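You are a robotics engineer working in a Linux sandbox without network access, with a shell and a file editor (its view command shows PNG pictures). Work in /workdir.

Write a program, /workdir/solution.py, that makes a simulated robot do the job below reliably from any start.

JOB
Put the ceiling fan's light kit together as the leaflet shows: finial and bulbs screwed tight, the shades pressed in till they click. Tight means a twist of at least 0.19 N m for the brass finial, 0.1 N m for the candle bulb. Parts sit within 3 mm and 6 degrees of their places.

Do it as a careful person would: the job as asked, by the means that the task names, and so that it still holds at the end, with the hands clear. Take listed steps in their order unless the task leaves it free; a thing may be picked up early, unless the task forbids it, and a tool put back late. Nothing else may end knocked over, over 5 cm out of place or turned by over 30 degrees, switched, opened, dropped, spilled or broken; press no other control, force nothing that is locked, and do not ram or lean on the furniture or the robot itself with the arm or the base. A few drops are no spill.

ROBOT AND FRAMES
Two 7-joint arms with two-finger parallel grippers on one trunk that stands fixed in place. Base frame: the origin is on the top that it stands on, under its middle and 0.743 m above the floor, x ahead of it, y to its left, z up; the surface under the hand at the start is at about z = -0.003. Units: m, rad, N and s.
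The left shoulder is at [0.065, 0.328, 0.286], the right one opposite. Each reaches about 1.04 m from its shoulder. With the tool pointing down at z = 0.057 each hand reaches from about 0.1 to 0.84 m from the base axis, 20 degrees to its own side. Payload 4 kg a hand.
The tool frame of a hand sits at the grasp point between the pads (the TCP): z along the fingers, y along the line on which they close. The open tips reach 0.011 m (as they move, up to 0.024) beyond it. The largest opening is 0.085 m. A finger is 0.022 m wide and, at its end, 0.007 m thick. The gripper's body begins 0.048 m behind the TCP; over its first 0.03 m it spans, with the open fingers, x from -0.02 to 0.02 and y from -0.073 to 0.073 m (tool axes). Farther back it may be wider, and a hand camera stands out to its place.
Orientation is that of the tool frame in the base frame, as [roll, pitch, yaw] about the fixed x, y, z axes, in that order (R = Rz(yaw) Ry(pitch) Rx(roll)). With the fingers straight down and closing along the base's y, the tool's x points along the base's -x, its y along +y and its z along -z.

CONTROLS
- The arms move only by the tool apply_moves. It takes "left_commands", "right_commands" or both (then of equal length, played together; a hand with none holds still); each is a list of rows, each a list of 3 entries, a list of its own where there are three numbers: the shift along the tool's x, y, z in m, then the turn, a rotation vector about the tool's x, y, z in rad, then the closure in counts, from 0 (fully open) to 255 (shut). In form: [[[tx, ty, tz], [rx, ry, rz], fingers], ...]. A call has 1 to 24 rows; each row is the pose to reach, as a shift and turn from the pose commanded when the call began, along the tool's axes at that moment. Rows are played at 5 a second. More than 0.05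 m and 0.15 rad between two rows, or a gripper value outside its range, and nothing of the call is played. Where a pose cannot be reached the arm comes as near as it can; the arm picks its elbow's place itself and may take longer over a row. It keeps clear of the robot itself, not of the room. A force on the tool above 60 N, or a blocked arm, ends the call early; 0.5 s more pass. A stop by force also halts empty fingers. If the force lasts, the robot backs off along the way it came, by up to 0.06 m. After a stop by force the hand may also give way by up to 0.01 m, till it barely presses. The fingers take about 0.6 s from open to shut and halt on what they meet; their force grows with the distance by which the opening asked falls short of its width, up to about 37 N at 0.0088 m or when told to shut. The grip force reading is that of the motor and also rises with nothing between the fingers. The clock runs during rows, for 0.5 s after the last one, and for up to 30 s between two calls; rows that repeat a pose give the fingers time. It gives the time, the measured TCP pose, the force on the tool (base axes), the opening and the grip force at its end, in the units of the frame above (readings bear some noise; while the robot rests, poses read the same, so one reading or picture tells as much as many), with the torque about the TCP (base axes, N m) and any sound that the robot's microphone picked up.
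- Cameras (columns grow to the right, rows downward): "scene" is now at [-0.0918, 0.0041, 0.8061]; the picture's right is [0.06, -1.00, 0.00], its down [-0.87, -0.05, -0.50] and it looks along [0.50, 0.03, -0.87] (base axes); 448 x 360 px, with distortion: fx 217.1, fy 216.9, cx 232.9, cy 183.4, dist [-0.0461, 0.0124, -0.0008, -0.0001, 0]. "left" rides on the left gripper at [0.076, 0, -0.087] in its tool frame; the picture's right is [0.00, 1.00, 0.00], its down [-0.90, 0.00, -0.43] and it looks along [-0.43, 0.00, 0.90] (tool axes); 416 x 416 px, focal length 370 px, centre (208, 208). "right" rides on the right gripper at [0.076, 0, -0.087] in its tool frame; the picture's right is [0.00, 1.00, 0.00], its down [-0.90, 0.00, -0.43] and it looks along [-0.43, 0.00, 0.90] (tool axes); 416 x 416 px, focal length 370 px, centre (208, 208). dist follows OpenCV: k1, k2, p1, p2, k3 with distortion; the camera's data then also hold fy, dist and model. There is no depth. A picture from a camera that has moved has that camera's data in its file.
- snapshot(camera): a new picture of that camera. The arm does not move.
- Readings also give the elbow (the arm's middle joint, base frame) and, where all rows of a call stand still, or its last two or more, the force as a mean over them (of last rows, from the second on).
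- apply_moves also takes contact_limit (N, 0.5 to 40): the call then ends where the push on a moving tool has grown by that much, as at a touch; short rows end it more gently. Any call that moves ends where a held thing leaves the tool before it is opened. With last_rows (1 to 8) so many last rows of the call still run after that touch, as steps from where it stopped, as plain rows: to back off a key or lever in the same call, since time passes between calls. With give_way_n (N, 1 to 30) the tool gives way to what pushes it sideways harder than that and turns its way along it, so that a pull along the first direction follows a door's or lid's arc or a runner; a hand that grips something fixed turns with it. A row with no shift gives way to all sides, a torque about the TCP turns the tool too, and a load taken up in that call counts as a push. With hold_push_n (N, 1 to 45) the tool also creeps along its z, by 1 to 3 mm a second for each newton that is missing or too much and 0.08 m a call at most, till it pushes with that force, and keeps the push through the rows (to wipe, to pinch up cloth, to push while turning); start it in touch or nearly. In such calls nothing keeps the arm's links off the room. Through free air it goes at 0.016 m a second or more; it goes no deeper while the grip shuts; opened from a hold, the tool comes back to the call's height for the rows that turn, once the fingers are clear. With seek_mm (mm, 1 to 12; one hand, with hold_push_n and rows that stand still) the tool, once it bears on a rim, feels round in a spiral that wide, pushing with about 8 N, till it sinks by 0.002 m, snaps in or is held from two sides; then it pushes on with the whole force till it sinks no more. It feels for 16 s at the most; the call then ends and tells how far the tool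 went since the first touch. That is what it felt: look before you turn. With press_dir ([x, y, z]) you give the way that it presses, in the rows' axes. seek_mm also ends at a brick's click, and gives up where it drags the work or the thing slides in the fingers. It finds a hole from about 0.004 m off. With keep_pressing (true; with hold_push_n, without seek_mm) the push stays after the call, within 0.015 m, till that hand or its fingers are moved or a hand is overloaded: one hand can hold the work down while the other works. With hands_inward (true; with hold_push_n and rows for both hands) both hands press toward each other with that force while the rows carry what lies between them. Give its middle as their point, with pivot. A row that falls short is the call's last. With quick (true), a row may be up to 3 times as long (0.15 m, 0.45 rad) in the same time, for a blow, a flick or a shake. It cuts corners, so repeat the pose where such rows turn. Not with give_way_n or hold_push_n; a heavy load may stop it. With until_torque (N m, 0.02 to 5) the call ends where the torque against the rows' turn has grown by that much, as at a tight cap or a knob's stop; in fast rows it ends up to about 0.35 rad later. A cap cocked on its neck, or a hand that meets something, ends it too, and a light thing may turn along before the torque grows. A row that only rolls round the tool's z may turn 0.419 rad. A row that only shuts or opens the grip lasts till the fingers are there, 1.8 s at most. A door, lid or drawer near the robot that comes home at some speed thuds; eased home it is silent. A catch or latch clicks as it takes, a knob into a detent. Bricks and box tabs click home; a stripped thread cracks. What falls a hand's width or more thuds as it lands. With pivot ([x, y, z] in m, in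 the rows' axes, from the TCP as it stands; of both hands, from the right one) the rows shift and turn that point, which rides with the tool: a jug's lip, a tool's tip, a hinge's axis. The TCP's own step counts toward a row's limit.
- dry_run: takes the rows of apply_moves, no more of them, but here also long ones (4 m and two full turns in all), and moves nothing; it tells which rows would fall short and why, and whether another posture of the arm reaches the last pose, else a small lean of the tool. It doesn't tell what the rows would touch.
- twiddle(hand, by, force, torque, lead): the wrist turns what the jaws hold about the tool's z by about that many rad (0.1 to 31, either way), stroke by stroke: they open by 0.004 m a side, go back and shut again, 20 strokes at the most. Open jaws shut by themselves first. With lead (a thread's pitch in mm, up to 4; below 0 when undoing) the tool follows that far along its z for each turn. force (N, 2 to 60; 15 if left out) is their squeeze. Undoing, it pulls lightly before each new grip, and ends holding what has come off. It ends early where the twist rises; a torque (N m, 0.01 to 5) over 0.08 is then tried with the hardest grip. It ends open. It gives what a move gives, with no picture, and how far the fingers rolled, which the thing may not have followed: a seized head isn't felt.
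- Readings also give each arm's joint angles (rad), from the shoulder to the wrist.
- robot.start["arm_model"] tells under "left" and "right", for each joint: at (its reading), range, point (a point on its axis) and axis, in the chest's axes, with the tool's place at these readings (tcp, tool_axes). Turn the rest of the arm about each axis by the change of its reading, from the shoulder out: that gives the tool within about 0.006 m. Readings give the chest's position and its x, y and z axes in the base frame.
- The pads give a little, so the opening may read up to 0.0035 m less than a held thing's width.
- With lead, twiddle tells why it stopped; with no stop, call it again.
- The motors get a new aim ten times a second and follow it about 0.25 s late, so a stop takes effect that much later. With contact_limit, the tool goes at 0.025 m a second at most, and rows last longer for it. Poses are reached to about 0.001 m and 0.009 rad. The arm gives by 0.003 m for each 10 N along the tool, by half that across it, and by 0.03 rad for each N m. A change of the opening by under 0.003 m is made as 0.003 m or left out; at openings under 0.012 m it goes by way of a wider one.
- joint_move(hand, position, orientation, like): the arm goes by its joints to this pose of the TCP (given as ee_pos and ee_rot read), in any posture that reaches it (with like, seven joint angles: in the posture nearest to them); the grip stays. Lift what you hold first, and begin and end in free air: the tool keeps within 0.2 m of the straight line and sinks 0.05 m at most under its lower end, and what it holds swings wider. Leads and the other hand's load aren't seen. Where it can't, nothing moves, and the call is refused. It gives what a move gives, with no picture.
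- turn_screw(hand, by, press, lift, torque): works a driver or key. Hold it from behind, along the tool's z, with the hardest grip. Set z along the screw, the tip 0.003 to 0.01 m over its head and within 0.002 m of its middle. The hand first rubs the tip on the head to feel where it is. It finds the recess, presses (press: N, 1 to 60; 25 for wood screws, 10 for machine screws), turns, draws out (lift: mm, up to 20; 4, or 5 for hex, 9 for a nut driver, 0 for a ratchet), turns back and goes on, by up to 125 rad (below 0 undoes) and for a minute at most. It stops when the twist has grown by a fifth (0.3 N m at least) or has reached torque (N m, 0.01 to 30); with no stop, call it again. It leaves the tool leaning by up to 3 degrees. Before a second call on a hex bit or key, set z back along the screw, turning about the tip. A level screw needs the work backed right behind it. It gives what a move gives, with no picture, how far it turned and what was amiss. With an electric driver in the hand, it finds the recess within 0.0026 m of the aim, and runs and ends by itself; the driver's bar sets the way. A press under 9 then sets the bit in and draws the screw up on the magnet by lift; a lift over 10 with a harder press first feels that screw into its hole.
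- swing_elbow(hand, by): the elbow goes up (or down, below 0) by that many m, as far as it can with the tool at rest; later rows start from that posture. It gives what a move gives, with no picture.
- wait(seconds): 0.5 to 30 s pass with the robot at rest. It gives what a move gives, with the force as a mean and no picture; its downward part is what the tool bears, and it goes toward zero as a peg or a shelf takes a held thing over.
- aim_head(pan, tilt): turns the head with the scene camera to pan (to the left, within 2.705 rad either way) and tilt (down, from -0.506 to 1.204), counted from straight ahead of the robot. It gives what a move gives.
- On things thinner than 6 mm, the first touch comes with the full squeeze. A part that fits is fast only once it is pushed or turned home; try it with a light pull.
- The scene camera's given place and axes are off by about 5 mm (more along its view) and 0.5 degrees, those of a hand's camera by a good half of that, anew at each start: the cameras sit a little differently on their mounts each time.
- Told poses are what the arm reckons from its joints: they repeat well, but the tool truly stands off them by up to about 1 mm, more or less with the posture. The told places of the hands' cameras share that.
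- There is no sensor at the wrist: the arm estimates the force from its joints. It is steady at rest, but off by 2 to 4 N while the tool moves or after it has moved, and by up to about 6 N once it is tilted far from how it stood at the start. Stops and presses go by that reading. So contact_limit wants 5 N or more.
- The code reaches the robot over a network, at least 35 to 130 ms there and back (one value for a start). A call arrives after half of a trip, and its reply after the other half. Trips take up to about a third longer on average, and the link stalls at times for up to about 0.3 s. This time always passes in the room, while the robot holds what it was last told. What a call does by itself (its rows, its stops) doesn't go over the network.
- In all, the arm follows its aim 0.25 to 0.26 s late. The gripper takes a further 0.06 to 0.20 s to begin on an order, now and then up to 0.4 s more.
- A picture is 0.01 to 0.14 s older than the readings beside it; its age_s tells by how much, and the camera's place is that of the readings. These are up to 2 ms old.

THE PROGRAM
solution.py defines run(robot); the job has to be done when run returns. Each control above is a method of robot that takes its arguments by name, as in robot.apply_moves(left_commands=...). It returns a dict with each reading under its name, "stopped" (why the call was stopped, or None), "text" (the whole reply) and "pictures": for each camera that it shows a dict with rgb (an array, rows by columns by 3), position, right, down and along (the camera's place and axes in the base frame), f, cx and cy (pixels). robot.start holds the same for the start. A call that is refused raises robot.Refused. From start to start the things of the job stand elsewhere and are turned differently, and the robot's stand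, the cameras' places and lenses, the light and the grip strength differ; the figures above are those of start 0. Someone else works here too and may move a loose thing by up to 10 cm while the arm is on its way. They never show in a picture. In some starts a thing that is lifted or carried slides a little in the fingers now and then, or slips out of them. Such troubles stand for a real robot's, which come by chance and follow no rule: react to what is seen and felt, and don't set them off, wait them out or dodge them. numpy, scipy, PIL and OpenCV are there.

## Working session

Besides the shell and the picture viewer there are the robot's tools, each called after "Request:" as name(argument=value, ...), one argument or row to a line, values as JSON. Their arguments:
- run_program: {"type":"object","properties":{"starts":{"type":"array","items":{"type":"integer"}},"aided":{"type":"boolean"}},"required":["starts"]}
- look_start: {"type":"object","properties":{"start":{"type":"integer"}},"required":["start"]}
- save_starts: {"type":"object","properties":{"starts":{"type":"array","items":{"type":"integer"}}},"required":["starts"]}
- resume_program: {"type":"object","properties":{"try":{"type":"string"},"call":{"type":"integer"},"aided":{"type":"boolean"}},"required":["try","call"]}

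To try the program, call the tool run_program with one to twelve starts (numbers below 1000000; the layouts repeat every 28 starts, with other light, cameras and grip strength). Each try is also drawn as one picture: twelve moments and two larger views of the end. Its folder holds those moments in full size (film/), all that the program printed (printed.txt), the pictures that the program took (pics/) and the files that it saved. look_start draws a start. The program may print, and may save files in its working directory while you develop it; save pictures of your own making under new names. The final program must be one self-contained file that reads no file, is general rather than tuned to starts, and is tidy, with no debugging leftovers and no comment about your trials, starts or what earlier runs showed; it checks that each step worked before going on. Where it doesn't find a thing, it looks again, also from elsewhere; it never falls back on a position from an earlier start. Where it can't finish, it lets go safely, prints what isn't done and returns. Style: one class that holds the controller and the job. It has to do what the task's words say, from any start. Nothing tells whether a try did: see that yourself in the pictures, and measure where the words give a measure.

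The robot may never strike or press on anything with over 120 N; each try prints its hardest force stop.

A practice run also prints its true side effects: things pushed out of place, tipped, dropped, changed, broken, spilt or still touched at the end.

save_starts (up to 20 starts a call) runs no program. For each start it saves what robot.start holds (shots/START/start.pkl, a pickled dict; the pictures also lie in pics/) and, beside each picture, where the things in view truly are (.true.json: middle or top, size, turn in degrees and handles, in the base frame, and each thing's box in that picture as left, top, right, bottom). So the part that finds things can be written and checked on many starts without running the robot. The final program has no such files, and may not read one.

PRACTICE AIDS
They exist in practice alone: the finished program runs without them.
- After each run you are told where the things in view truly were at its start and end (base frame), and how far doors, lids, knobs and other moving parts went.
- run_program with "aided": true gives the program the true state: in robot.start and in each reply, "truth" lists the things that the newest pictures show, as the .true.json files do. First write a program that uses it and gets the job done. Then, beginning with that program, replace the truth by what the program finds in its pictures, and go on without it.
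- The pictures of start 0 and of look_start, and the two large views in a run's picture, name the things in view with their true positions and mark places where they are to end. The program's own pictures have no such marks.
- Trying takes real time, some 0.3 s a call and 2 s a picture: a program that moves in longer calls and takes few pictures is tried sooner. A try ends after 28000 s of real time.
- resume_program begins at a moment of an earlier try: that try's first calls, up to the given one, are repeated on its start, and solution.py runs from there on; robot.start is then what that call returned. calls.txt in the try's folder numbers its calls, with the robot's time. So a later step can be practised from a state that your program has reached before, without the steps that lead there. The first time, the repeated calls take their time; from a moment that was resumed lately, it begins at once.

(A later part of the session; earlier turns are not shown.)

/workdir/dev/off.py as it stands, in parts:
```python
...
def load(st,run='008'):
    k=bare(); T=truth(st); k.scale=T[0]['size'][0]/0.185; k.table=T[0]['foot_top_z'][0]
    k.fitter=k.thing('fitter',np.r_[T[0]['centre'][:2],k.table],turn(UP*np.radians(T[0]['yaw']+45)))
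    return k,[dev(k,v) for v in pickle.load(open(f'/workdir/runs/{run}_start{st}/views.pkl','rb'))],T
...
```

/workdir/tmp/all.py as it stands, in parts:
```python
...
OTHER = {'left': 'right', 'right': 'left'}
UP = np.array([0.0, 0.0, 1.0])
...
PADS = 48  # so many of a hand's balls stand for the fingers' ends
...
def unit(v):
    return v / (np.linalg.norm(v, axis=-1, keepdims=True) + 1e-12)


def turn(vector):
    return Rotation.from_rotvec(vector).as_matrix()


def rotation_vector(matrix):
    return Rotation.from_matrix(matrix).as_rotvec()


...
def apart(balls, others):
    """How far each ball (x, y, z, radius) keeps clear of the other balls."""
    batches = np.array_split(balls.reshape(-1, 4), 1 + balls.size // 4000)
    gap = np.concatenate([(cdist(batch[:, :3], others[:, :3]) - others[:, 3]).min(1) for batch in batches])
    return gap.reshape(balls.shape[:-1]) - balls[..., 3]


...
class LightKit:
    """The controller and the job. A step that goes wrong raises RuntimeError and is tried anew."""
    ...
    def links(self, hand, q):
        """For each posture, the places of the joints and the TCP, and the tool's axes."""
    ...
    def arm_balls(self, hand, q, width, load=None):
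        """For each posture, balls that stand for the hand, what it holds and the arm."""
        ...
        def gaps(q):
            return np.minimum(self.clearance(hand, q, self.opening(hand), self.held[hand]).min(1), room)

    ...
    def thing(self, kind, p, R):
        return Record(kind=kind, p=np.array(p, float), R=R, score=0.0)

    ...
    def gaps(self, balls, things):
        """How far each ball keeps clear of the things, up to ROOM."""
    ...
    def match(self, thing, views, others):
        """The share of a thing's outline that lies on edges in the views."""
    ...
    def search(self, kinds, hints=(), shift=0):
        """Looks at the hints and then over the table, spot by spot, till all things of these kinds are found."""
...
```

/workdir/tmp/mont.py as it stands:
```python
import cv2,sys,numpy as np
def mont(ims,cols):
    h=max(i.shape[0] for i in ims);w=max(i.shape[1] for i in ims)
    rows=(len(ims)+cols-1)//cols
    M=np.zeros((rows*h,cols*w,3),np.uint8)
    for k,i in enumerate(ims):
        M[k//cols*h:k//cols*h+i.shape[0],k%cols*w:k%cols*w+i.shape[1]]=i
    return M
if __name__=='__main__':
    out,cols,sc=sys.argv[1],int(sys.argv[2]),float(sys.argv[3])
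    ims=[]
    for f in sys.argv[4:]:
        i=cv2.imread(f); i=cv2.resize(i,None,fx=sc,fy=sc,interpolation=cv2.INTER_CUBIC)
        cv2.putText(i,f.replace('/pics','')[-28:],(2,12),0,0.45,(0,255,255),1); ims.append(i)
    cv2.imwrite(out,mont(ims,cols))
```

```bash
cd /workdir && cat src/c_see.py src/d_find.py
```

```text
    # ------------------------------------------------------------------ shapes

    def thing(self, kind, p, R):
        return Record(kind=kind, p=np.array(p, float), R=R, score=0.0)

    def things(self, but=None):
        return [t for t in self.fixed + self.loose + [self.fitter, self.leaflet] if t is not None and t is not but]

    def scale_of(self, thing):
        return 1 if thing.kind in ('column', 'mast', 'leaflet') else self.scale

    def height(self, kind):
        return SECTION[kind][:, 1].max() * self.scale if kind in SECTION else 0.012 if kind == 'board' else 0.1

    def radius(self, kind):
        return SECTION[kind][:, 0].max() * self.scale

    def middle(self, thing):
        return thing.p + thing.R[:, 2] * self.height(thing.kind) / 2

    def seat(self, index, rise=0.0, fitter=None):
        """A point on the axis of cup 0 to 3, or of the stud (None), in the kit's own scale."""
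        fitter = fitter or self.fitter
        out = 0 if index is None else CUP_CIRCLE * level(index * np.pi / 2)
        return fitter.p + fitter.R @ (out + rise * UP) * self.scale

    def solids(self, thing):
        """The solids of revolution, as (section, origin, axes), that make up a thing."""
        if thing.kind == 'fitter':
            parts = [('hub', None, 0)] + [('cup', k, 0) for k in range(4)]
            parts += [(kind, k, rise) for (kind, k), rise in self.mounted.items()]
            return [(SECTION[kind] * self.scale, self.seat(k, rise, thing), thing.R)
                    for kind, k, rise in parts]
        if thing.kind == 'board':
            return [(SECTION['holder'] * self.scale, thing.p + thing.R @ at * self.scale, thing.R) for at in HOLDERS]
        return [(SECTION[thing.kind] * self.scale_of(thing), thing.p, thing.R)] if thing.kind in SECTION else []

    def seated(self, kind, index):
        return self.thing(kind, self.seat(index, self.mounted[kind, index]), self.fitter.R)

    def load(self, hand):
        """What a hand holds, in the base frame."""
        (p, R), part = self.pose(hand), self.held[hand]
        return self.thing(part.kind, p + R @ part.p, R @ part.R)

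    @staticmethod
    def as_held(part, p, R, grip):
        return Record(kind=part.kind, p=R.T @ (part.p - p), R=R.T @ part.R, grip=grip)

    def marks(self, thing):
        """A few points spread over a thing, to tell how well it is in sight."""
        if thing.kind == 'fitter':
            return np.array([self.seat(index, 0.06, thing) for index in (None, 0, 1, 2, 3)])
        if thing.kind == 'board':
            return thing.p + (HOLDERS * self.scale + 0.02 * UP) @ thing.R.T
        axis = np.linspace(thing.p, 2 * self.middle(thing) - thing.p, 3)
        return (axis[:, None] + 0.7 * self.radius(thing.kind) * level(around(5)) @ thing.R.T).reshape(-1, 3)

    def gaps(self, balls, things):
        """How far each ball keeps clear of the things, up to ROOM."""
        if balls.size > 80000:
            return np.concatenate([self.gaps(half, things) for half in np.array_split(balls, 2)])
        points, radii = balls[..., :3].reshape(-1, 3), balls[..., 3].ravel()
        gap = np.full(len(points), ROOM)
        for thing in things:
            if thing.kind in FACE:
                local = (points - thing.p) @ thing.R / self.scale_of(thing)
                near = np.flatnonzero(local[:, 2] < PRISM[thing.kind][:, 1].max() + radii + ROOM)
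                x, y, z = local[near].T
                ways = np.array([np.abs(x) - FACE[thing.kind][1, 0], beyond(PRISM[thing.kind], y, z)])
                away = np.linalg.norm(np.maximum(ways, 0), axis=0) + np.minimum(ways.max(0), 0)
                gap[near] = np.minimum(gap[near], away - radii[near] - 0.01 * (thing.kind == 'leaflet'))
            for section, p, R in self.solids(thing):
                near = np.flatnonzero(cdist([p], points)[0] < np.hypot(*section.T).max() + radii + ROOM)
                x, y, h = ((points[near] - p) @ R).T
                gap[near] = np.minimum(gap[near], beyond(section, np.hypot(x, y), h) - radii[near])
        return gap.reshape(balls.shape[:-1])

    def cones(self, things):
        """All faces of the things: origins, axes, and the section's first and last points."""
        rows = [np.hstack([np.tile(np.r_[p, R[:, 2]], (len(section) - 1, 1)), section[:-1], section[1:]])
                for thing in things for section, p, R in self.solids(thing)]
        return np.split(np.vstack(rows + [np.zeros((0, 10))]), [3, 6, 8], axis=1)

    def outline(self, thing, eye, spacing):
        """Points on the contours and creases of a thing as seen from eye, with their tangents."""
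        points, tangents = [], []
        if thing.kind in FACE:
            corners = thing.p + self.scale_of(thing) * FACE[thing.kind] @ thing.R.T
            sides = np.roll(corners, -1, 0) - corners
            points, tangents = [corners + share * sides for share in np.linspace(0.03, 0.97, 20)], [unit(sides)] * 20
        for section, p, R in self.solids(thing):
            local = R.T @ (eye - p)
            away, bearing = np.hypot(*local[:2]), np.arctan2(local[1], local[0])
            steps = np.diff(section, axis=0)
            dr, dh = unit(steps).T
            swing, base = dh * away, -dh * section[:-1, 0] - dr * (local[2] - section[:-1, 1])
            for i, (r, h) in enumerate(section[:-1]):
                if abs(base[i]) < swing[i]:
                    count = int(np.ceil(np.hypot(*steps[i]) / spacing))
                    along = section[i] + (np.arange(count)[:, None] + 0.5) / count * steps[i]
                    for out in level(bearing + np.array([-1, 1]) * np.arccos(-base[i] / swing[i])):
                        plane = np.array([out, UP]) @ R.T
                        points.append(p + along @ plane)
                        tangents.append(np.tile([dr[i], dh[i]] @ plane, (count, 1)))
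                if i == 0:
                    continue
                angles = around(max(8, int(2 * np.pi * r / spacing)))
                before, after = (swing[i - 1:i + 1, None] * np.cos(angles) + base[i - 1:i + 1, None]) > 0
                bend = np.arctan2(dr[i - 1] * dh[i] - dh[i - 1] * dr[i], dr[i - 1] * dr[i] + dh[i - 1] * dh[i])
                angles = bearing + angles[(before != after) & (bend > 0) | before & after & (bend > 0.75)]
                points.append(p + (r * level(angles) + h * UP) @ R.T)
                tangents.append(level(angles + np.pi / 2) @ R.T)
        return np.vstack(points), np.vstack(tangents)

    def hidden(self, points, eye, things, balls):
        """Which of the points the things or the balls hide from the eye."""
        rays = unit(eye - points)
        far = np.linalg.norm(eye - points, axis=1)[:, None]
        to_ball = balls[:, :3] - points[:, None]
        t = np.einsum('pbk,pk->pb', to_ball, rays)
        missed = np.sum(to_ball ** 2, 2) - t ** 2
        hit = ((missed < (balls[:, 3] + 0.002) ** 2) & (t > 0) & (t < far)).any(1)
        origin, axis, first, last = self.cones(things)
        dr, dh = unit(last - first).T
        start = points[:, None] - origin
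        h0, h1 = np.einsum('pck,ck->pc', start, axis), rays @ axis.T
        xx, xd, dd = np.sum(start ** 2, 2) - h0 ** 2, np.einsum('pck,pk->pc', start, rays) - h0 * h1, 1 - h1 ** 2
        e0, e1 = dh * first[:, 0] + dr * (h0 - first[:, 1]), dr * h1
        a, b = dh ** 2 * dd - e1 ** 2, dh ** 2 * xd - e0 * e1
        square = e0 ** 2 * dd - 2 * e0 * e1 * xd + e1 ** 2 * xx - dh ** 2 * (xx * dd - xd ** 2)
        for sign in (-1, 1):
            t = (sign * np.abs(dh) * np.sqrt(np.abs(square)) - b) / (a + 1e-15)
            r = np.sqrt(np.abs(xx + 2 * t * xd + t * t * dd)) - first[:, 0]
            h = h0 + t * h1 - first[:, 1]
            along = r * dr + h * dh
            hit |= ((np.abs(r * dh - h * dr) < 1e-6) & (along > 0) & (t > 0.003) & (t < far)
                    & (along < np.linalg.norm(last - first, axis=1))).any(1)
        return hit

    # ------------------------------------------------------------------ pictures

    def snap(self, hand):
        """A view: a hand's picture made ready for edge finding, with its camera's data."""
        picture = self.robot.snapshot(camera=hand)['pictures'][hand]
        rgb = cv2.GaussianBlur(picture['rgb'].astype(np.float32), (0, 0), 0.8)
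        at = np.array(picture['position'])
        balls = np.vstack([self.standing_balls(hand) for hand in HANDS])
        balls = balls[np.linalg.norm(balls[:, :3] - at, axis=1) > balls[:, 3] + 0.02]
        return Record(hand=hand, rgb=rgb, image=np.log(rgb + 40), ridges=None, balls=balls, at=at,
                      f=picture['f'], centre=np.array([picture['cx'], picture['cy']]) - 0.5,
                      axes=np.column_stack([picture[k] for k in ('right', 'down', 'along')]))

    def eye(self, view):
        mount = self.mount[view.hand]
        return view.at + view.axes @ mount[:3], view.axes @ turn(mount[3:])

    def project(self, view, points):
        eye, axes = self.eye(view)
        local = (points - eye) @ axes
        return local[..., :2] / np.maximum(local[..., 2:], 0.01) * view.f + view.centre

    @staticmethod
    def inside(view, pixels):
        return ((pixels > 2) & (pixels < np.array(view.rgb.shape[1::-1]) - 3)).all(-1)

    @staticmethod
    def sample(image, pixels):
        return cv2.remap(image, pixels.astype(np.float32), None, cv2.INTER_LINEAR,
                         borderMode=cv2.BORDER_REPLICATE)

    def contour(self, thing, view, others, pitch=5):
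        """The outline's points that a view shows: in space, in pixels, and their normals there."""
        eye = self.eye(view)[0]
        points, tangents = self.outline(thing, eye, pitch * np.linalg.norm(eye - self.middle(thing)) / view.f)
        pixels = self.project(view, points)
        normals = unit(self.project(view, points + 1e-4 * tangents) - pixels)[:, ::-1] * [1, -1]
        seen = self.inside(view, pixels)
        seen[seen] = ~self.hidden(points[seen], eye, [thing] + [t for t in others if t is not thing], view.balls)
        return points[seen], pixels[seen], normals[seen]

    def edges(self, view, pixels, normals, reach):
        """How far along each normal the likeliest edge lies, and how clear it is (0 to 1)."""
        steps = np.arange(-np.ceil(reach) - 1, np.ceil(reach) + 1.1, 0.5)
        line = pixels[:, None] + steps[:, None] * normals[:, None]
        side = normals[:, None, ::-1] * [1, -1]
        left, right = self.sample(view.image, line - side), self.sample(view.image, line + side)
        both = (left + right) / 2
        slope = np.linalg.norm(both[:, 2:] - both[:, :-2], axis=2)
        askew = np.linalg.norm(right - left, axis=2)[:, 2:-2] / 2
        before, peak, after = slope[:, :-2], slope[:, 1:-1], slope[:, 2:]
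        clear = np.maximum(peak - 1.5 * askew - 0.005, 0) * (peak >= before) * (peak >= after)
        clear /= clear + 0.025
        best = np.arange(len(pixels)), np.argmax(clear * np.exp(-0.5 * (steps[2:-2] / reach) ** 2), 1)
        shift = 0.25 * (before - after)[best] / np.minimum((before - 2 * peak + after)[best], -1e-6)
        return steps[2:-2][best[1]] + np.clip(shift, -0.25, 0.25), clear[best]

    def match(self, thing, views, others):
        """The share of a thing's outline that lies on edges in the views."""
        marks = [np.zeros(6)]
        for view in views:
            _, pixels, normals = self.contour(thing, view, others, 3)
            if len(pixels):
                once = np.unique(np.round(pixels / 2.5), axis=0, return_index=True)[1]
                slack = 0.8 + 0.0007 * view.f / np.linalg.norm(view.at - thing.p)
                off, clear = self.edges(view, pixels[once], normals[once], slack)
                marks.append(clear * np.exp(-0.5 * (off / slack) ** 2))
        return float(np.concatenate(marks).mean())

    def fit(self, free, views, others, widest=6, calibrate=False):
        """Moves things till their outlines lie on the views' edges.

        free pairs each thing with how far it is likely to be off along and about its own axes.
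        Edges are sought within widest pixels at first, then ever nearer. Each view may be off a
        little as a whole, since the arm is: the views are given back trued. With calibrate, the
        cameras' mounts and the kit's scale are fitted too.
        """
        things = [thing for thing, _ in free]
        others = things + [t for t in others if all(t is not u for u in things)]
        first_view, first_mount = 6 * len(free), 6 * len(free) + 3 * len(views)
        loose = np.r_[np.ravel([spread for _, spread in free]), np.full(3 * len(views), 0.0005),
                      np.r_[np.tile([0.003, 0.003, 0.006, 0.006, 0.006, 0.006], 2), 0.04] * calibrate]
        moved = np.zeros(len(loose))
        if calibrate:
            moved[first_mount:] = np.r_[self.mount['left'], self.mount['right'], self.scale - 1] / loose[first_mount:]
        views = [Record(**vars(view)) for view in views]
        for reach in [r for r in (10, 8, 7, 6, 4, 3, 2, 1.5) if r <= widest]:
            rows, offs, weights = [], [], []
            for (i, thing), (j, view) in itertools.product(enumerate(things), enumerate(views)):
                points, pixels, normals = self.contour(thing, view, others, 4)
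                if not len(points):
                    continue
                off, clear = self.edges(view, pixels, normals, reach)
                eye, axes = self.eye(view)
                local = (points - eye) @ axes
                pull = np.column_stack([normals, -np.sum(normals * local[:, :2], 1) / local[:, 2]])
                pull *= view.f / local[:, 2:]
                world = pull @ axes.T
                row = np.zeros((len(points), len(loose)))
                row[:, 6 * i:6 * i + 3] = world @ thing.R
                row[:, 6 * i + 3:6 * i + 6] = np.cross(points - self.middle(thing), world) @ thing.R
                row[:, first_view + 3 * j:first_view + 3 * j + 3] = -world
                k = first_mount + 6 * (view.hand == 'right')
                row[:, k:k + 6] = -np.hstack([pull, np.cross(local, pull)])
                row[:, -1] = np.sum(world * (points - thing.p), 1)
                rows.append(row * loose)
                offs.append(off)
                weights.append(clear)
            if not rows:
                break
            rows, offs, weights = np.vstack(rows), np.concatenate(offs), np.concatenate(weights)
            step = np.zeros(len(loose))
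            for spread in np.array([1, 0.6, 0.4, 0.3, 0.3]) * reach:
                weighted = rows.T * (weights / (1 + ((offs - rows @ step) / spread) ** 2) ** 2 / reach)
                step = np.linalg.solve(weighted @ rows + np.eye(len(loose)), weighted @ offs - moved)
            moved += step
            step *= loose
            for thing, change in zip(things, step[:first_view].reshape(-1, 6)):
                middle = self.middle(thing) + thing.R @ change[:3]
                thing.R = thing.R @ turn(change[3:])
                thing.p = thing.p + middle - self.middle(thing)
            for view, change in zip(views, step[first_view:first_mount].reshape(-1, 3)):
                view.at = view.at + change
            for hand, change in zip(HANDS, step[first_mount:-1].reshape(2, 6)):
                self.mount[hand] = self.mount[hand] + change
            self.scale *= 1 + step[-1]
        return views

    def refit(self, thing, views, others, twists=(), shifts=(), spread=None, least=SEEN):
        """Fits a thing from where it is taken to be, and from there turned or shifted; keeps the best."""
        middle, half = self.middle(thing), self.height(thing.kind) / 2
        trials = [self.thing(thing.kind, thing.p + shift, thing.R) for shift in (0, *shifts)]
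        trials += [self.thing(thing.kind, middle - half * R[:, 2], R) for R in (turn(t) @ thing.R for t in twists)]
        others = [t for t in others if t is not thing]
        for trial in trials:
            trued = self.fit([(trial, spread or SPREAD[thing.kind])], views, others,
                             6 if thing.kind in SECTION else 10, calibrate=self.fitter is None)
            trial.score = self.match(trial, trued, others)
        best = max(trials, key=lambda t: t.score)
        if best.score > least:
            vars(thing).update(vars(best))
        return best.score > least

    # ------------------------------------------------------------------ finding things

    def ridges(self, view):
        """For twelve directions, how clear an edge across that direction lies near each pixel."""
        if view.ridges is None:
            dx, dy = (cv2.Sobel(view.image, cv2.CV_32F, *order, scale=0.125) for order in ((1, 0), (0, 1)))
            slope = np.array([np.linalg.norm(dx * np.cos(a) + dy * np.sin(a), axis=2) for a in around(24)[:12]])
            clear = np.maximum(slope - 1.5 * np.roll(slope, 6, 0) - 0.005, 0).astype(np.float32)
            view.ridges = np.array([cv2.GaussianBlur(cv2.dilate(c / (c + 0.04), None), (0, 0), 1) for c in clear])
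        return view.ridges

    def rests(self, kind):
        """The ways a thing may rest: the height of its middle over the table, and its axes."""
        half = self.height(kind) / 2
        if kind not in SECTION:
            alike = kind == 'fitter' and all(index is None for _, index in self.mounted)
            return [(half, spins(120)[:30 if alike else 120])]
        rests = [(half + 0.005, [np.eye(3)])]
        for rise, slope in {'finial': [(0.016, 0)], 'shade': [(0.039, 0.2)],
                            'bulb': [(0.02, 0), (0.024, 0.45), (0.024, -0.45)]}.get(kind, []):
            rests.append((rise, [frame(level(a) + slope * UP, UP) for a in around(30)]))
        return rests

    def coloured_like(self, kind, view, middles):
        """Whether the view shows that kind's colour round these places; vain searches make it less strict."""
        spread, blues, lights = COLOUR[kind]
        pixels = self.project(view, middles[:, None] + spread * level(around(7)))
        rgb = self.sample(view.rgb, pixels)
        blue = np.percentile(rgb[..., 2] / (rgb.max(2) + 1), 85 if kind == 'leaflet' else 50, 1)
        light = np.percentile(rgb.max(2), 25 if kind == 'board' else 50, 1)
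        amiss = np.abs(blue - np.clip(blue, *blues)) + np.abs(light - np.clip(light, *lights)) / 255
        return self.inside(view, pixels).all(1) & (amiss <= 0.05 * self.vain_searches)

    def guesses(self, kind, view, centre, span):
        """Poses near the centre in which a thing's outline meets the view's edges, best first."""
        step = 0.003 if kind in SECTION else 0.006
        tile = np.stack(np.meshgrid(*[np.arange(-20, 20) * step] * 2, [0]), -1).reshape(-1, 3)
        count = int(np.ceil(span / (20 * step)))
        corners = (np.arange(count) - (count - 1) / 2) * 40 * step
        ridges, eye, found = self.ridges(view), self.eye(view)[0], []
        for x, y, (rise, turns) in itertools.product(corners, corners, self.rests(kind)):
            middle = np.array([centre[0] + x, centre[1] + y, self.table + rise])
            shifts = tile[self.coloured_like(kind, view, middle + tile)]
            for R in turns if len(shifts) else []:
                if kind == 'leaflet' and R[:, 1] @ (self.fitter.p - middle) < 0:
                    continue
                thing = self.thing(kind, middle - R[:, 2] * self.height(kind) / 2, R)
                points, tangents = self.outline(thing, eye, 0.008 if kind in ('fitter', 'board', 'shade') else 0.003)
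                keep = np.flatnonzero(~self.hidden(points, eye, [thing], NO_BALLS))
                keep = keep[::max(1, len(keep) // (80 if kind in ('fitter', 'board') else 32))]
                along = self.project(view, points[keep] + 1e-4 * tangents[keep]) - self.project(view, points[keep])
                way = np.round(np.arctan2(-along[:, 0], along[:, 1]) / np.pi * 12).astype(int) % 12
                pixels = self.project(view, points[keep] + shifts[:, None])
                seen = self.inside(view, pixels)
                pixels = ((pixels + 0.5) * seen[..., None]).astype(int)
                scores = np.mean(ridges[way, pixels[..., 1], pixels[..., 0]] * seen, 1)
                while scores.max() > 0.25:
                    best = shifts[scores.argmax()]
                    found.append((scores.max(), self.thing(kind, thing.p + best, R)))
                    scores[np.linalg.norm(shifts - best, axis=1) < 8 * step] = 0
        return [thing for _, thing in sorted(found, key=lambda pair: -pair[0])]

    def overlap(self, one, two):
        """Whether two things would have to share their room."""
        def core(thing):
            sizes = [(*section.max(0), p, R[:, 2]) for section, p, R in self.solids(thing)]
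            return np.reshape([np.r_[p + share * h * axis, 0.6 * min(r, share * h, h - share * h)]
                               for r, h, p, axis in sizes for share in (0.3, 0.5, 0.7)], (-1, 4))
        if one.kind == two.kind and np.linalg.norm(self.middle(one) - self.middle(two)) < 0.025:
            return True
        return any((self.gaps(core(a), [b]) < 0).any() for a, b in ((one, two), (two, one))
                   if a.kind != 'fitter' and (a.kind, b.kind) != ('board', 'bulb'))

    def in_sight(self, thing, view, others):
        marks = self.marks(thing)
        hidden = self.hidden(marks, view.at, [t for t in others if t is not thing], view.balls)
        return np.mean(self.inside(view, self.project(view, marks)) & ~hidden) > 0.55

    def find(self, kind, views, centre, span, known):
        """The things of a kind that the views show near the centre, besides the known ones."""
        tried, fitted = [], []
        for guess in itertools.chain(*itertools.zip_longest(*[self.guesses(kind, v, centre, span) for v in views])):
            if guess is None or len(fitted) >= 16:
                continue
            heading = guess.R[:, 2 if kind in SECTION else 0]
            if any(np.linalg.norm(self.middle(guess) - p) < 0.015 and heading @ z > 0.5 for p, z in tried):
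                continue
            tried.append((self.middle(guess), heading))
            if not any(self.overlap(guess, other) for other in known):
                if self.refit(guess, views, known, least=0.8 * FAINT) and kind in SEATS:
                    self.refit(guess, views, known, tilts(guess.R[:, 2]), least=FAINT)
                fitted.append(guess)
        found, least = [], FAINT if kind == 'leaflet' else SEEN - 0.03 * self.vain_searches
        for thing in sorted(fitted, key=lambda t: -t.score):
            doubts = sum(np.linalg.norm(self.middle(thing) - p) < 0.015 for p in self.phantoms)
            if thing.score > least + 0.06 * doubts and not any(self.overlap(thing, other) for other in known + found):
                shown = [self.coloured_like(kind, view, self.middle(thing)[None])[0] for view in views
                         if kind == 'leaflet' or self.in_sight(thing, view, known)]
                if shown and np.mean(shown) >= 0.5:
                    found.append(thing)
        return found

    # ------------------------------------------------------------------ looking

    def look(self, hands, marks, distance, slope, views=(), but=None):
        """A new view of the marks from about that distance and slope, and from a side not seen yet."""
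        target = marks.mean(0)
        slopes = np.repeat([0.3, 0.55, 0.8, 1.05, 1.3], 20)
        ways = np.cos(slopes)[:, None] * level(np.tile(around(20), 5)) + np.outer(np.sin(slopes), UP)
        worth = self.random.normal(0, 0.2, len(ways)) - 14 * (slopes - slope) ** 2
        for view in views:
            alike = ways @ unit(view.at - target)
            worth -= 6 * alike ** 2 + 20 * alike ** 12
        way, roll, farther = (grid.ravel() for grid in np.meshgrid(range(len(ways)), range(6), [1, 1.25, 1.6]))
        R = np.array([frame(-w, UP) for w in ways])[way] @ spins(12)[2 * roll + 1] @ CAMERA_AXES.T
        p = target + distance * farther[:, None] * ways[way] - R @ CAMERA_AT
        straddles = self.gaps(np.column_stack([p, np.full(len(p), 0.035)]), self.things()) < 0
        offers = []
        for hand in hands:
            balls = self.standing_balls(OTHER[hand])
            hidden = np.array([self.hidden(marks, target + distance * w, self.things(but), balls).mean() for w in ways])
            q, merit = self.stances(hand, [p], R, OPEN, alone=False, overlap=0.005 - ROOM)
            merit[straddles] = -np.inf
            offers.append((hand, q, merit + (worth - 12 * hidden)[way] - 6 * (farther - 1)))
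        hand, q, merit = max(offers, key=lambda offer: offer[2].max())
        self.travel(hand, q, merit)
        self.grip(hand, OPEN)
        return self.snap(hand)

    def look_twice(self, hands, marks, distance, slope, but=None):
        first = self.look(hands, marks, distance, slope, but=but)
        return [first, self.look([first.hand], marks, distance, slope, [first], but)]

    def free_hands(self):
        return [hand for hand in HANDS if not self.held[hand]]

    def lacking(self, kind):
        """How many things of a kind are not accounted for."""
        known = [t.kind for t in self.loose + list(self.held.values()) if t] + [k for k, _ in self.mounted]
        return len(SEATS.get(kind, [None])) - known.count(kind)

    def review(self, views, centre, span):
        """Brings the list of loose things up to date with what the views show."""
        for thing in list(self.loose):
            if all(self.in_sight(thing, view, self.things()) for view in views):
                self.confirm(thing, views)
        for kind in ('board', 'cover', 'shade', 'bulb', 'board', 'finial'):
            if self.lacking(kind):
                self.loose += self.find(kind, views, centre, span, self.things())[:self.lacking(kind)]

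    def confirm(self, thing, views, twists=()):
        """Fits a loose thing to new views and tells whether it is there; if not, it is struck off."""
        there = self.refit(thing, views, self.things(), twists)
        if not there:
            self.forget(thing)
            self.phantoms.append(self.middle(thing))
        return there

    def forget(self, thing):
        self.loose = [t for t in self.loose if t is not thing]
        self.hints.append(thing.p)

    def search(self, kinds, hints=(), shift=0):
        """Looks at the hints and then over the table, spot by spot, till all things of these kinds are found."""
        for spot in [*hints, *(SEARCH_SPOTS * [1, self.facing] + shift)]:
            if not any(self.lacking(kind) for kind in kinds):
                return
            centre = np.r_[spot[:2], self.table]
            distance = max(0.47 - 0.02 * self.tries, 0.37)
            views = self.look_twice(self.free_hands(), centre + 0.12 * level(around(8)), distance, 1.35)
            self.review(views, centre, 0.24)
            self.park(views[0].hand)

    def find_one(self, kind, views, centre, span):
        for thing in self.find(kind, views, centre, span, self.fixed):
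            return thing
        raise RuntimeError(f'the {kind} is not to be seen')

    def get_ready(self):
        """Finds the fitter, the leaflet and the parts, and trues both cameras on the fitter."""
        for hand in HANDS:
            p, R = self.pose(hand)
            self.move(hand, np.r_[p[:2], max(p[2], ALOFT + 0.09)], R)
        for hand in sorted(HANDS, key=lambda each: -abs(self.pose(each)[0][1])):
            self.park(hand)
        self.fitter, self.leaflet, self.floor, views = None, None, ALOFT, []
        for hand, sights in SURVEY.items():
            views += [self.look([hand], self.random.normal(spot, 0.05, (8, 3)), 0.78, slope) for spot, slope in sights]
            self.park(hand)
        self.fitter = self.find_one('fitter', views[::2], AHEAD, 0.36 if self.tries else 0.24)
        self.fit([(self.fitter, [0.01, 0.01, 0.006, 0, 0, 0.1])], views, self.fixed, 10, calibrate=True)
        self.leaflet = self.find_one('leaflet', views, self.fitter.p, 0.36)
        self.facing, self.floor = np.sign(self.leaflet.R[1, 1]), 0.09
        for hand in HANDS:
            for distance, slope in ((0.33, 0.6), (0.24, 1.3), (0.27, 0.7)):
                views.append(self.look([hand], self.marks(self.fitter), distance, slope,
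                                       [view for view in views[4:] if view.hand == hand], self.fitter))
            self.park(hand)
        self.fit([(self.fitter, [0.01, 0.01, 0.01, 0, 0, 0.1])], views, self.fixed, 10, calibrate=True)
        if self.match(self.fitter, views, self.fixed) < SEEN:
            raise RuntimeError('the views of the fitter do not agree')
        self.table = self.floor = self.fitter.p[2]
        self.search(['board', *SEATS])
```

```bash
cd /workdir && cat dev/off.py; cat tmp/legs3.py; grep -h -o "Refused(.*" runs/054_start280/trace.txt | sort | uniq -c; grep -n "#25[4-9] \|Refused\|#260 " runs/054_start280/trace.txt | cut -c1-260; sed -n 255,262p runs/054_start280/calls.txt | cut -c1-300
```

```text
"""offline helpers"""
import pickle,json,glob,time,sys,os
os.environ['OMP_NUM_THREADS']='1'; os.environ['OPENBLAS_NUM_THREADS']='1'
sys.path.insert(0,'/workdir/tmp')
from mont import mont
_src=''.join(open(f).read() for f in sorted(glob.glob('/workdir/src/*.py'))); open('/workdir/tmp/all.py','w').write(_src)
exec(compile(_src,'/workdir/tmp/all.py','exec'))
cv2.setNumThreads(1)
np.set_printoptions(precision=4,suppress=True,linewidth=170)
STARTS=[0,1,2,4,5,6,7,8,9,10,12,13]
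def truth(st): return json.load(open(f'/workdir/shots/{st}/pics/000_scene.true.json'))['things']
def bare():
    k=LightKit.__new__(LightKit); k.scale=1.0; k.mounted={}; k.mount={c:np.zeros(6) for c in ('left','right','scene')}; k.table=0.0; k.loose=[]; k.fitter=None; k.leaflet=None
    return k
def dev(k,v):
    if 'tool' in v:
        b=hand_balls(v.get('width',0.085)); b[:,:3]=b[:,:3]@v['tool'][1].T+v['tool'][0]
    else: b=np.zeros((0,4))
    w=k.develop(v['cam'],v,b); w.tag=v['tag']; w.raw=v['rgb']; w.truth=v.get('truth'); return w
def load(st,run='008'):
    k=bare(); T=truth(st); k.scale=T[0]['size'][0]/0.185; k.table=T[0]['foot_top_z'][0]
    k.fitter=k.thing('fitter',np.r_[T[0]['centre'][:2],k.table],turn(UP*np.radians(T[0]['yaw']+45)))
    return k,[dev(k,v) for v in pickle.load(open(f'/workdir/runs/{run}_start{st}/views.pkl','rb'))],T
def draw(k,view,things,z=2,crop=None,size=None,label=''):
    im=cv2.resize(view.raw[...,::-1],None,fx=z,fy=z,interpolation=cv2.INTER_CUBIC)
    for t in things:
        _,px,_=k.contour(t,view,things,3)
        for u in (px+0.5)*z-0.5: cv2.circle(im,(int(round(u[0])),int(round(u[1]))),1 if z>=2 else 0,{'bulb':(0,0,255),'holder':(0,255,0)}.get(t.kind,(255,0,0)),-1)
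    if crop is not None:
        c=(k.project(view,crop[0])+0.5)*z; r=int(crop[1]*view.f/np.linalg.norm(view.at-crop[0])*z)
        im=cv2.getRectSubPix(im,(2*r,2*r),(float(c[0]),float(c[1])))
    if size: im=cv2.resize(im,(size,size),interpolation=cv2.INTER_AREA)
    cv2.putText(im,label,(2,14),0,0.5,(255,255,0),2)
    return im
FLAT=[0.01,0.01,0.01,0,0,0.1]
def stream(f):
    out=[]; f=open(f,'rb')
    while True:
        try: out.append(pickle.load(f))
        except Exception: return out
def rundir(r,st=None): return glob.glob(f'/workdir/runs/{int(r):03d}_start{"*" if st is None else st}')[0]
def revive(rec):
    import copy
    k=LightKit.__new__(LightKit); k.phantoms=[]; k.vain_searches=0; k.foiled=[]; vars(k).update(copy.deepcopy(rec['state'][0])); k.now=rec['state'][1]; return k
def view(rec):
    k=revive(rec); k.robot=Record(snapshot=lambda camera:{'pictures':{camera:rec['pic']}}); v=k.snap(rec['hand']); v.raw=rec['pic']['rgb']; v.truth=rec['truth']; v.n=rec['n']; return v
def head(f,n):
    out=[]; f=open(f,'rb')
    for i in range(n):
        try: out.append(pickle.load(f))
        except Exception: break
    return out
def pick(f,ns):
    f=open(f,'rb'); out={}
    for i in range(max(ns)+1):
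        r=pickle.load(f)
        if i in ns: out[i]=r
    return out
exec(open('/workdir/dev/off.py').read())
legs,arms=pickle.load(open('tmp/legs.pkl','rb')); k=LightKit.__new__(LightKit); k.arms=arms
G=[l for l in legs if not l['ref'] and l['dc']<=1]
for l in G:
    qq=np.linspace(l['a'],l['end'],21); j,R=k.links(l['h'],qq); tcp=j[:,7]
    l['len']=np.linalg.norm(np.diff(tcp,axis=0),axis=1).sum(); l['rot']=sum(np.linalg.norm(rotation_vector(R[i].T@R[i+1])) for i in range(20))
    l['d']=np.abs(l['a']-l['end'])
pickle.dump(G,open('tmp/G.pkl','wb'))
dt=np.array([l['dt'] for l in G]); ims=[]
for name,x,s in (('dq',np.array([l['d'].max() for l in G]),90),('len',np.array([l['len'] for l in G]),450),('rot',np.array([l['rot'] for l in G]),70)):
    im=np.full((560,540,3),255,np.uint8)
    for i in range(0,20,2): cv2.line(im,(0,559-i*30),(540,559-i*30),(220,220,220))
    for l,a,b in zip(G,x,dt): cv2.circle(im,(int(a*s),559-int(b*30)),1,(0,0,255) if l['w']<0.04 else (0,0,0),-1)
    cv2.putText(im,name,(5,20),0,0.6,(255,0,0),2); ims.append(im)
cv2.imwrite('tmp/v.png',np.hstack(ims)); print(len(G))
      4 Refused('it found no way there; nothing moved')
386: 749.7    80  #254 apply l [0.2048, 0.0134, 0.033]  F[0.1, 0.1, 0.8] M-0.01 w0.0291 rows1  
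388: 751.3    80  #255 apply l [0.2057, 0.0124, 0.089]  F[-0.2, 0.3, 0.3] M0.03 w0.0291 rows5  
390: 751.3    81  !call Refused('it found no way there; nothing moved')
391: 755.3    81  #256 joint l [0.2561, -0.1485, 0.2128]  dq 0.06 q[ 1.08  0.35 -0.08  1.84 -0.09  0.56  0.4 ]  
392: 758.1    81  #257 joint l [0.3268, -0.1855, 0.472]  dq 0.35 q[ 1.07  0.01 -0.02  1.95  0.02 -0.    0.58]  
393: 758.1    81  !call Refused('it found no way there; nothing moved')
394: 759.5    81  #258 joint l [0.1166, -0.205, 0.4553]  dq 0.85 q[ 1.37 -0.07 -0.08  1.96 -0.04  0.2   0.67] stopped (left hand): the force on the tool passed its limit at 77 N (the readings are from after the stop); th 
398: 762.9    81   #259 joint l [0.4643, 0.1264, 0.4261]  dq 0.09 q[ 0.5  -0.09  0.04  1.74 -0.01  0.89  0.66]  thud
399: 766.1    81   #260 joint l [0.3265, 0.4919, 0.4511]  dq 0.07 q[-0.48 -0.1   0.06  1.5   0.01  1.6   0.66]  
548:1007.5    94  !call Refused('it found no way there; nothing moved')
679:1211.8   108  !call Refused('it found no way there; nothing moved')
255 751.3 s apply_moves
256 755.3 s joint_move
257 758.1 s joint_move
258 759.5 s joint_move
259 762.9 s joint_move
260 766.1 s joint_move
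261 769.1 s joint_move
262 770.7 s apply_moves
```

```bash
cd /workdir && cat > tmp/legs5.py <<'E'
exec(open('/workdir/dev/off.py').read())
import re
legs,arms=pickle.load(open('tmp/legs.pkl','rb')); k=LightKit.__new__(LightKit); k.arms=arms; k.scale=1
# attach held by run and call number
out=[]
for run in sorted({l['run'] for l in legs}):
    d='runs/'+run
    snaps={}; n=0
    for line in open(d+'/trace.txt'):
        m=re.match(r'\s*(\S+)\s+(\S+)\s+#(\d+) ',line)
        if m: n=int(m[3])
        m=re.search(r'snap \w+ v(\d+)',line)
        if m: snaps[int(m[1])]=n
    helds=[]
    f=open(d+'/views.pkl','rb')
    while True:
        try: r=pickle.load(f)
        except Exception: break
        helds.append((snaps[r['n']],r['state'][0]['held']))
    L=[l for l in legs if l['run']==run]
    for i,l in enumerate(L):
        n=l['n'] or next((x['n'] for x in L[i:] if x['n']),None)
        if n is None: continue
        l['nn']=n
        h=next((h for c,h in helds if c>=n),None)
        l['held']=h[l['h']] if h else None
        out.append(l)
pickle.dump((out,arms),open('tmp/legs5.pkl','wb')); print(len(out),sum(l['held'] is not None for l in out))
E
time python3 tmp/legs5.py
cat > tmp/legs6.py <<'E'
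exec(open('/workdir/dev/off.py').read())
legs,arms=pickle.load(open('tmp/legs5.pkl','rb')); k=LightKit.__new__(LightKit); k.arms=arms; k.scale=1
rows=[]
for l in legs:
    if l['held'] is None: continue
    b=l['b'] if l['ref'] else l['end']
    qq=np.linspace(l['a'],b,41); j,R=k.links(l['h'],qq); tcp=j[:,7]; d=np.abs(l['a']-b)
    ln=np.linalg.norm(np.diff(tcp,axis=0),axis=1).sum()
    ex=None if l['ref'] else l['dt']-l['dc']*0.7-0.82-max(2.57*d[:4].max(),2.89*d[4:].max(),3.7*ln)
    g=k.thing(l['held'].kind,tcp[0]+R[0]@l['held'].p,R[0]@l['held'].R)
    B=k.arm_balls(l['h'],qq,l['w'])
    import builtins
    ROOM=0.1
    gap=k.gaps(B,[g])
    up0=R[0].T@UP; tilt=np.arccos(np.clip((R@up0)[:,2],-1,1))
    rows.append((l,ex,gap[:,PADS:PADS+7].min(),gap[:,PADS+7:PADS+9].min(),gap[:,PADS+9:PADS+11].min(),gap[:,PADS+11:].min(),tilt.max(),tilt[-1]))
bad=[r for r in rows if r[1] is None or r[1]>1]; good=[r for r in rows if r[1] is not None and r[1]<0.5]
print(len(bad),len(good))
for nm,S in (('bad',bad),('good',good)):
    A=np.array([r[2:] for r in S]); print(nm); print(np.percentile(A,[5,25,50,75,95],axis=0))
for r in bad[:60]:
    l=r[0]; print('REF ' if r[1] is None else '+%.1f'%r[1],l['run'][1:3]+':'+l['run'][9:],l['nn'],l['held'].kind,np.round(np.array(r[2:6])*1e3),np.round(r[6:],2))
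E
python3 tmp/legs6.py
```

```text
7397 603
82 495
bad
[[-0.0138  0.0437  0.0343  0.1     0.3712  0.2621]
 [-0.0014  0.0543  0.0612  0.1     0.9036  0.8969]
 [ 0.0027  0.058   0.0681  0.1     1.4993  1.4993]
 [ 0.0089  0.062   0.0797  0.1     1.5369  1.5369]
 [ 0.0129  0.0673  0.0858  0.1     1.8407  1.8407]]
good
[[-0.0141  0.0183  0.0295  0.1     0.0043  0.0036]
 [-0.0018  0.0543  0.0624  0.1     0.0249  0.0128]
 [ 0.0038  0.0602  0.0735  0.1     0.2305  0.2222]
 [ 0.0095  0.0647  0.0821  0.1     0.7829  0.7745]
 [ 0.0148  0.0762  0.0886  0.1     1.2111  1.2111]]
+1.4 49:18 237 bulb [ -2.  60.  44. 100.] [1.51 1.51]
REF  49:20 191 bulb [ -1.  62.  68. 100.] [1.52 1.52]
+1.9 49:20 332 bulb [ -3.  63.  69. 100.] [1.5 1.5]
REF  49:20 414 bulb [-6.  6. -2. 69.] [0.37 0.37]
REF  49:21 128 finial [  3.  67.  75. 100.] [0.26 0.24]
REF  49:21 211 bulb [ 10.  58.  85. 100.] [1.5 1.5]
+1.1 49:21 274 bulb [ 13.  59.  91. 100.] [1.54 1.54]
REF  49:21 598 shade [ -1.  60.  68. 100.] [0.6  0.01]
REF  49:21 598 shade [ -1.  60.  68. 100.] [0.6 0.6]
REF  49:22 91 finial [  6.  63.  85. 100.] [1.62 1.62]
+1.5 49:22 245 bulb [  3.  61.  70. 100.] [1.23 1.23]
+1.4 49:23 354 bulb [ -3.  54.  60. 100.] [1.54 1.54]
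REF  49:23 418 bulb [ -5.  54.  38. 100.] [1.51 1.51]
+1.1 49:23 418 bulb [ -6.  54.  39. 100.] [0.83 0.83]
REF  49:23 419 bulb [  0.  65.  77. 100.] [2.23 2.23]
REF  49:23 540 shade [  0.  55.  62. 100.] [0.53 0.52]
REF  49:26 111 bulb [  4.  44.  60. 100.] [0.8 0.8]
REF  49:26 112 bulb [  4.  44.  60. 100.] [0.46 0.46]
+1.1 49:42 330 bulb [-11.  51.  75. 100.] [1.5 1.5]
+1.9 49:43 263 bulb [  8.  56.  85. 100.] [1.36 1.36]
REF  49:43 416 bulb [  1.  56.  16. 100.] [1.52 1.52]
REF  49:43 660 shade [-18.  21.  54. 100.] [1.14 1.14]
+1.5 49:43 660 shade [-18.  21.  54. 100.] [0.71 0.71]
+1.6 52:48 289 bulb [ -3.  58.  64. 100.] [1.52 1.52]
+2.9 52:48 362 bulb [-16.  48.  64. 100.] [1.91 1.91]
+3.3 52:54 185 finial [ 13.  63.  93. 100.] [1.56 1.56]
REF  52:54 328 bulb [  9.  55.  85. 100.] [1.53 1.53]
+2.2 52:55 283 bulb [  8.  59.  67. 100.] [1.4 1.4]
+1.8 52:55 352 bulb [ 14.  62.  66. 100.] [1.14 1.14]
+1.4 52:55 353 bulb [-14.  46.  45. 100.] [0.94 0.94]
REF  52:55 424 bulb [  6.  55.   8. 100.] [1.63 1.63]
REF  52:68 96 finial [  3.  65.  84. 100.] [1.55 1.55]
+1.2 52:68 577 shade [  2.  57.  65. 100.] [0.78 0.78]
+1.6 53:110 336 bulb [ -7.  54.  45. 100.] [1.5 1.5]
REF  53:110 407 bulb [  9.  55.  85. 100.] [1.53 1.53]
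REF  53:110 502 bulb [ -0.  60.  69. 100.] [0.95 0.95]
REF  53:166 164 finial [ -2.  65.  83. 100.] [1.28 1.28]
+2.1 53:166 460 bulb [  8.  56.  76. 100.] [1.63 1.63]
+4.4 53:179 337 bulb [  7.  61.  84. 100.] [1.51 1.51]
REF  53:179 404 bulb [  9.  63.  71. 100.] [1.53 1.52]
REF  53:179 627 shade [  1.  54.  62. 100.] [1.03 0.8 ]
+1.3 53:179 627 shade [  1.  54.  62. 100.] [0.92 0.92]
REF  53:222 360 bulb [-11.  54.  70. 100.] [0.46 0.46]
REF  53:222 430 bulb [ 10.  58.  85. 100.] [1.55 1.55]
+1.2 53:26 170 finial [ 14.  69.  82. 100.] [1.44 1.44]
REF  53:26 171 finial [ -7.  41.  80. 100.] [0.68 0.68]
+2.4 53:26 326 bulb [  9.  60.  69. 100.] [2.13 2.13]
REF  53:26 398 bulb [  9.  55.  84. 100.] [1.54 1.54]
REF  53:26 467 bulb [ 10.  60.  70. 100.] [0.26 0.23]
REF  53:34 206 bulb [ -3.  60.  64. 100.] [1.51 1.51]
REF  53:38 113 finial [  4.  66.  81. 100.] [1.07 1.07]
REF  53:38 114 finial [  3.  67.  53. 100.] [0.56 0.56]
REF  53:38 116 finial [ 13.  68.  84. 100.] [1.01 1.01]
+1.3 53:38 270 bulb [  4.  57.  79. 100.] [1.53 1.53]
REF  53:48 211 bulb [ -1.  62.  68. 100.] [1.53 1.53]
+1.2 53:54 145 finial [ 14.  69.  85. 100.] [1.85 1.85]
+2.3 53:54 298 bulb [-17.  48.  32. 100.] [1.66 1.66]
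REF  53:54 369 bulb [  9.  59.  86. 100.] [1.52 1.52]
REF  53:54 440 bulb [  1.  61.  68. 100.] [0.53 0.53]
REF  53:54 441 bulb [ -2.  61.  68. 100.] [0.26 0.26]
real	0m10.415s
user	0m2.412s
sys	0m1.788s
```

```bash
cd /workdir && cat > tmp/legs7.py <<'E'
exec(open('/workdir/dev/off.py').read())
legs,arms=pickle.load(open('tmp/legs5.pkl','rb')); k=LightKit.__new__(LightKit); k.arms=arms; k.scale=1
rows=[];ROOM=0.1
for l in legs:
    if l['held'] is None: continue
    b=l['b'] if l['ref'] else l['end']
    qq=np.linspace(l['a'],b,61); j,R=k.links(l['h'],qq); tcp=j[:,7]; d=np.abs(l['a']-b)
    ln=np.linalg.norm(np.diff(tcp,axis=0),axis=1).sum()
    ex=None if l['ref'] else l['dt']-l['dc']*0.7-0.82-max(2.57*d[:4].max(),2.89*d[4:].max(),3.7*ln)
    g=k.thing(l['held'].kind,tcp[0]+R[0]@l['held'].p,R[0]@l['held'].R)
    B=k.arm_balls(l['h'],qq,l['w'],l['held']); B0=k.arm_balls(l['h'],qq,l['w'])
    gap=k.gaps(B0,[g])
    up0=R[0].T@UP; tilt=np.arccos(np.clip((R@up0)[:,2],-1,1))
    up1=R[-1].T@UP; tilt1=np.arccos(np.clip((R@up1)[:,2],-1,1))
    rv=rotation_vector(R[0].T@R[-1]); sl=R[0]@turn(np.outer(np.linspace(0,1,61),rv))
    devi=np.array([np.linalg.norm(rotation_vector(a.T@c)) for a,c in zip(sl,R)])
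    loc=(tcp-tcp[0])@R[0]
    f=dict(pad=gap[:,:30].min()-gap[0,:30].min(),back=gap[:,30:PADS].min(),fing=gap[:,PADS:PADS+6].min(),palm=gap[:,PADS+6].min(),tilt=tilt.max(),over=tilt.max()-tilt[-1],dev=devi.max(),rot=np.linalg.norm(rv),ln=ln,z0=tcp[0,2],z1=tcp[-1,2],
      sink=l['sinks'],stray=l['strays'],low=(B[...,2]-B[...,3]).min(),dlow=(B[...,2]-B[...,3]).min()-(B[[0,-1],:,2]-B[[0,-1],:,3]).min(),q6=np.abs(qq[:,5]).min(),q6m=np.abs(qq[:,5]).max(),q4=qq[:,3].max(),dq=d.max(),d5=d[4],d6=d[5],d7=d[6],
      ux=unit(loc[3])[0],uy=abs(unit(loc[3])[1]),uz=unit(loc[3])[2],sp=np.linalg.norm(loc[3])/d.max()*20,w=l['w'],tz0=R[0,2,2],tz1=R[-1,2,2],tzm=R[:,2,2].max(),q5=np.abs(qq[:,4]).max(),
      oth=apart(B,k.arm_balls(OTHER[l['h']],l['other'][None],0.085)[0]).min(),both=np.minimum(tilt,tilt1).max(),rad=np.hypot(*tcp[:,:2].T).min())
    rows.append((l,ex,f))
pickle.dump(rows,open('tmp/rows.pkl','wb'))
good=[r[2] for r in rows if r[1] is not None and r[1]<0.4]
for nm,bad in (('ref',[r[2] for r in rows if r[1] is None]),('slow',[r[2] for r in rows if r[1] is not None and r[1]>0.9])):
    print(nm,len(bad),len(good)); res=[]
    for key in good[0]:
        a=np.array([f[key] for f in bad]); g=np.array([f[key] for f in good]); auc=(a[:,None]>g).mean()
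        res.append((abs(auc-.5),key,auc,np.percentile(a,[5,50,95]),np.percentile(g,[5,50,95])))
    for r in sorted(res,key=lambda r:-r[0])[:12]: print('%6s %.2f'%r[1:3],r[3],r[4])
E
python3 tmp/legs7.py
```

```text
ref 46 479
  both 0.88 [0.1468 0.8501 1.119 ] [0.0018 0.1446 0.6094]
   dev 0.87 [0.0351 0.2018 3.1267] [0.0002 0.0282 0.2213]
    dq 0.86 [0.6707 2.2611 4.1999] [0.1219 0.74   1.9951]
  tilt 0.86 [0.284  1.1304 1.6245] [0.0042 0.2222 1.2039]
   rot 0.83 [0.5973 2.1891 3.0823] [0.006  0.8571 2.1664]
  dlow 0.18 [-0.0159  0.      0.    ] [-0.0085  0.      0.    ]
  over 0.18 [0.     0.     0.2223] [0.     0.     0.1232]
    d7 0.81 [0.1733 2.2611 4.1999] [0.006  0.38   1.9951]
    d5 0.80 [0.12  0.622 1.388] [0.002  0.18   0.8712]
    q5 0.80 [0.2505 1.1939 2.3993] [0.02  0.35  1.711]
    q6 0.22 [0.0015 0.6239 1.14  ] [0.0099 1.06   1.4615]
    d6 0.78 [0.1109 0.5559 1.3916] [0.0297 0.21   0.9132]
slow 39 479
  over 0.02 [0. 0. 0.] [0.     0.     0.1232]
  both 0.94 [0.3516 0.8635 1.0881] [0.0018 0.1446 0.6094]
  tilt 0.93 [0.6915 1.4995 1.9227] [0.0042 0.2222 1.2039]
   dev 0.88 [0.0233 0.2139 3.1229] [0.0002 0.0282 0.2213]
   rot 0.88 [1.0725 2.2176 2.9322] [0.006  0.8571 2.1664]
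    dq 0.86 [0.9126 1.706  3.1336] [0.1219 0.74   1.9951]
    d5 0.84 [0.1273 0.8    1.4122] [0.002  0.18   0.8712]
  dlow 0.17 [-0.0162  0.      0.    ] [-0.0085  0.      0.    ]
 stray 0.83 [0.011  0.0466 0.1442] [0.0007 0.0141 0.0695]
    d7 0.83 [0.4184 1.704  3.1336] [0.006  0.38   1.9951]
   tz1 0.80 [-0.8303 -0.5416 -0.2164] [-1.     -0.937  -0.2524]
   tzm 0.80 [-0.8279 -0.5416 -0.2164] [-0.9994 -0.9101 -0.2035]
```

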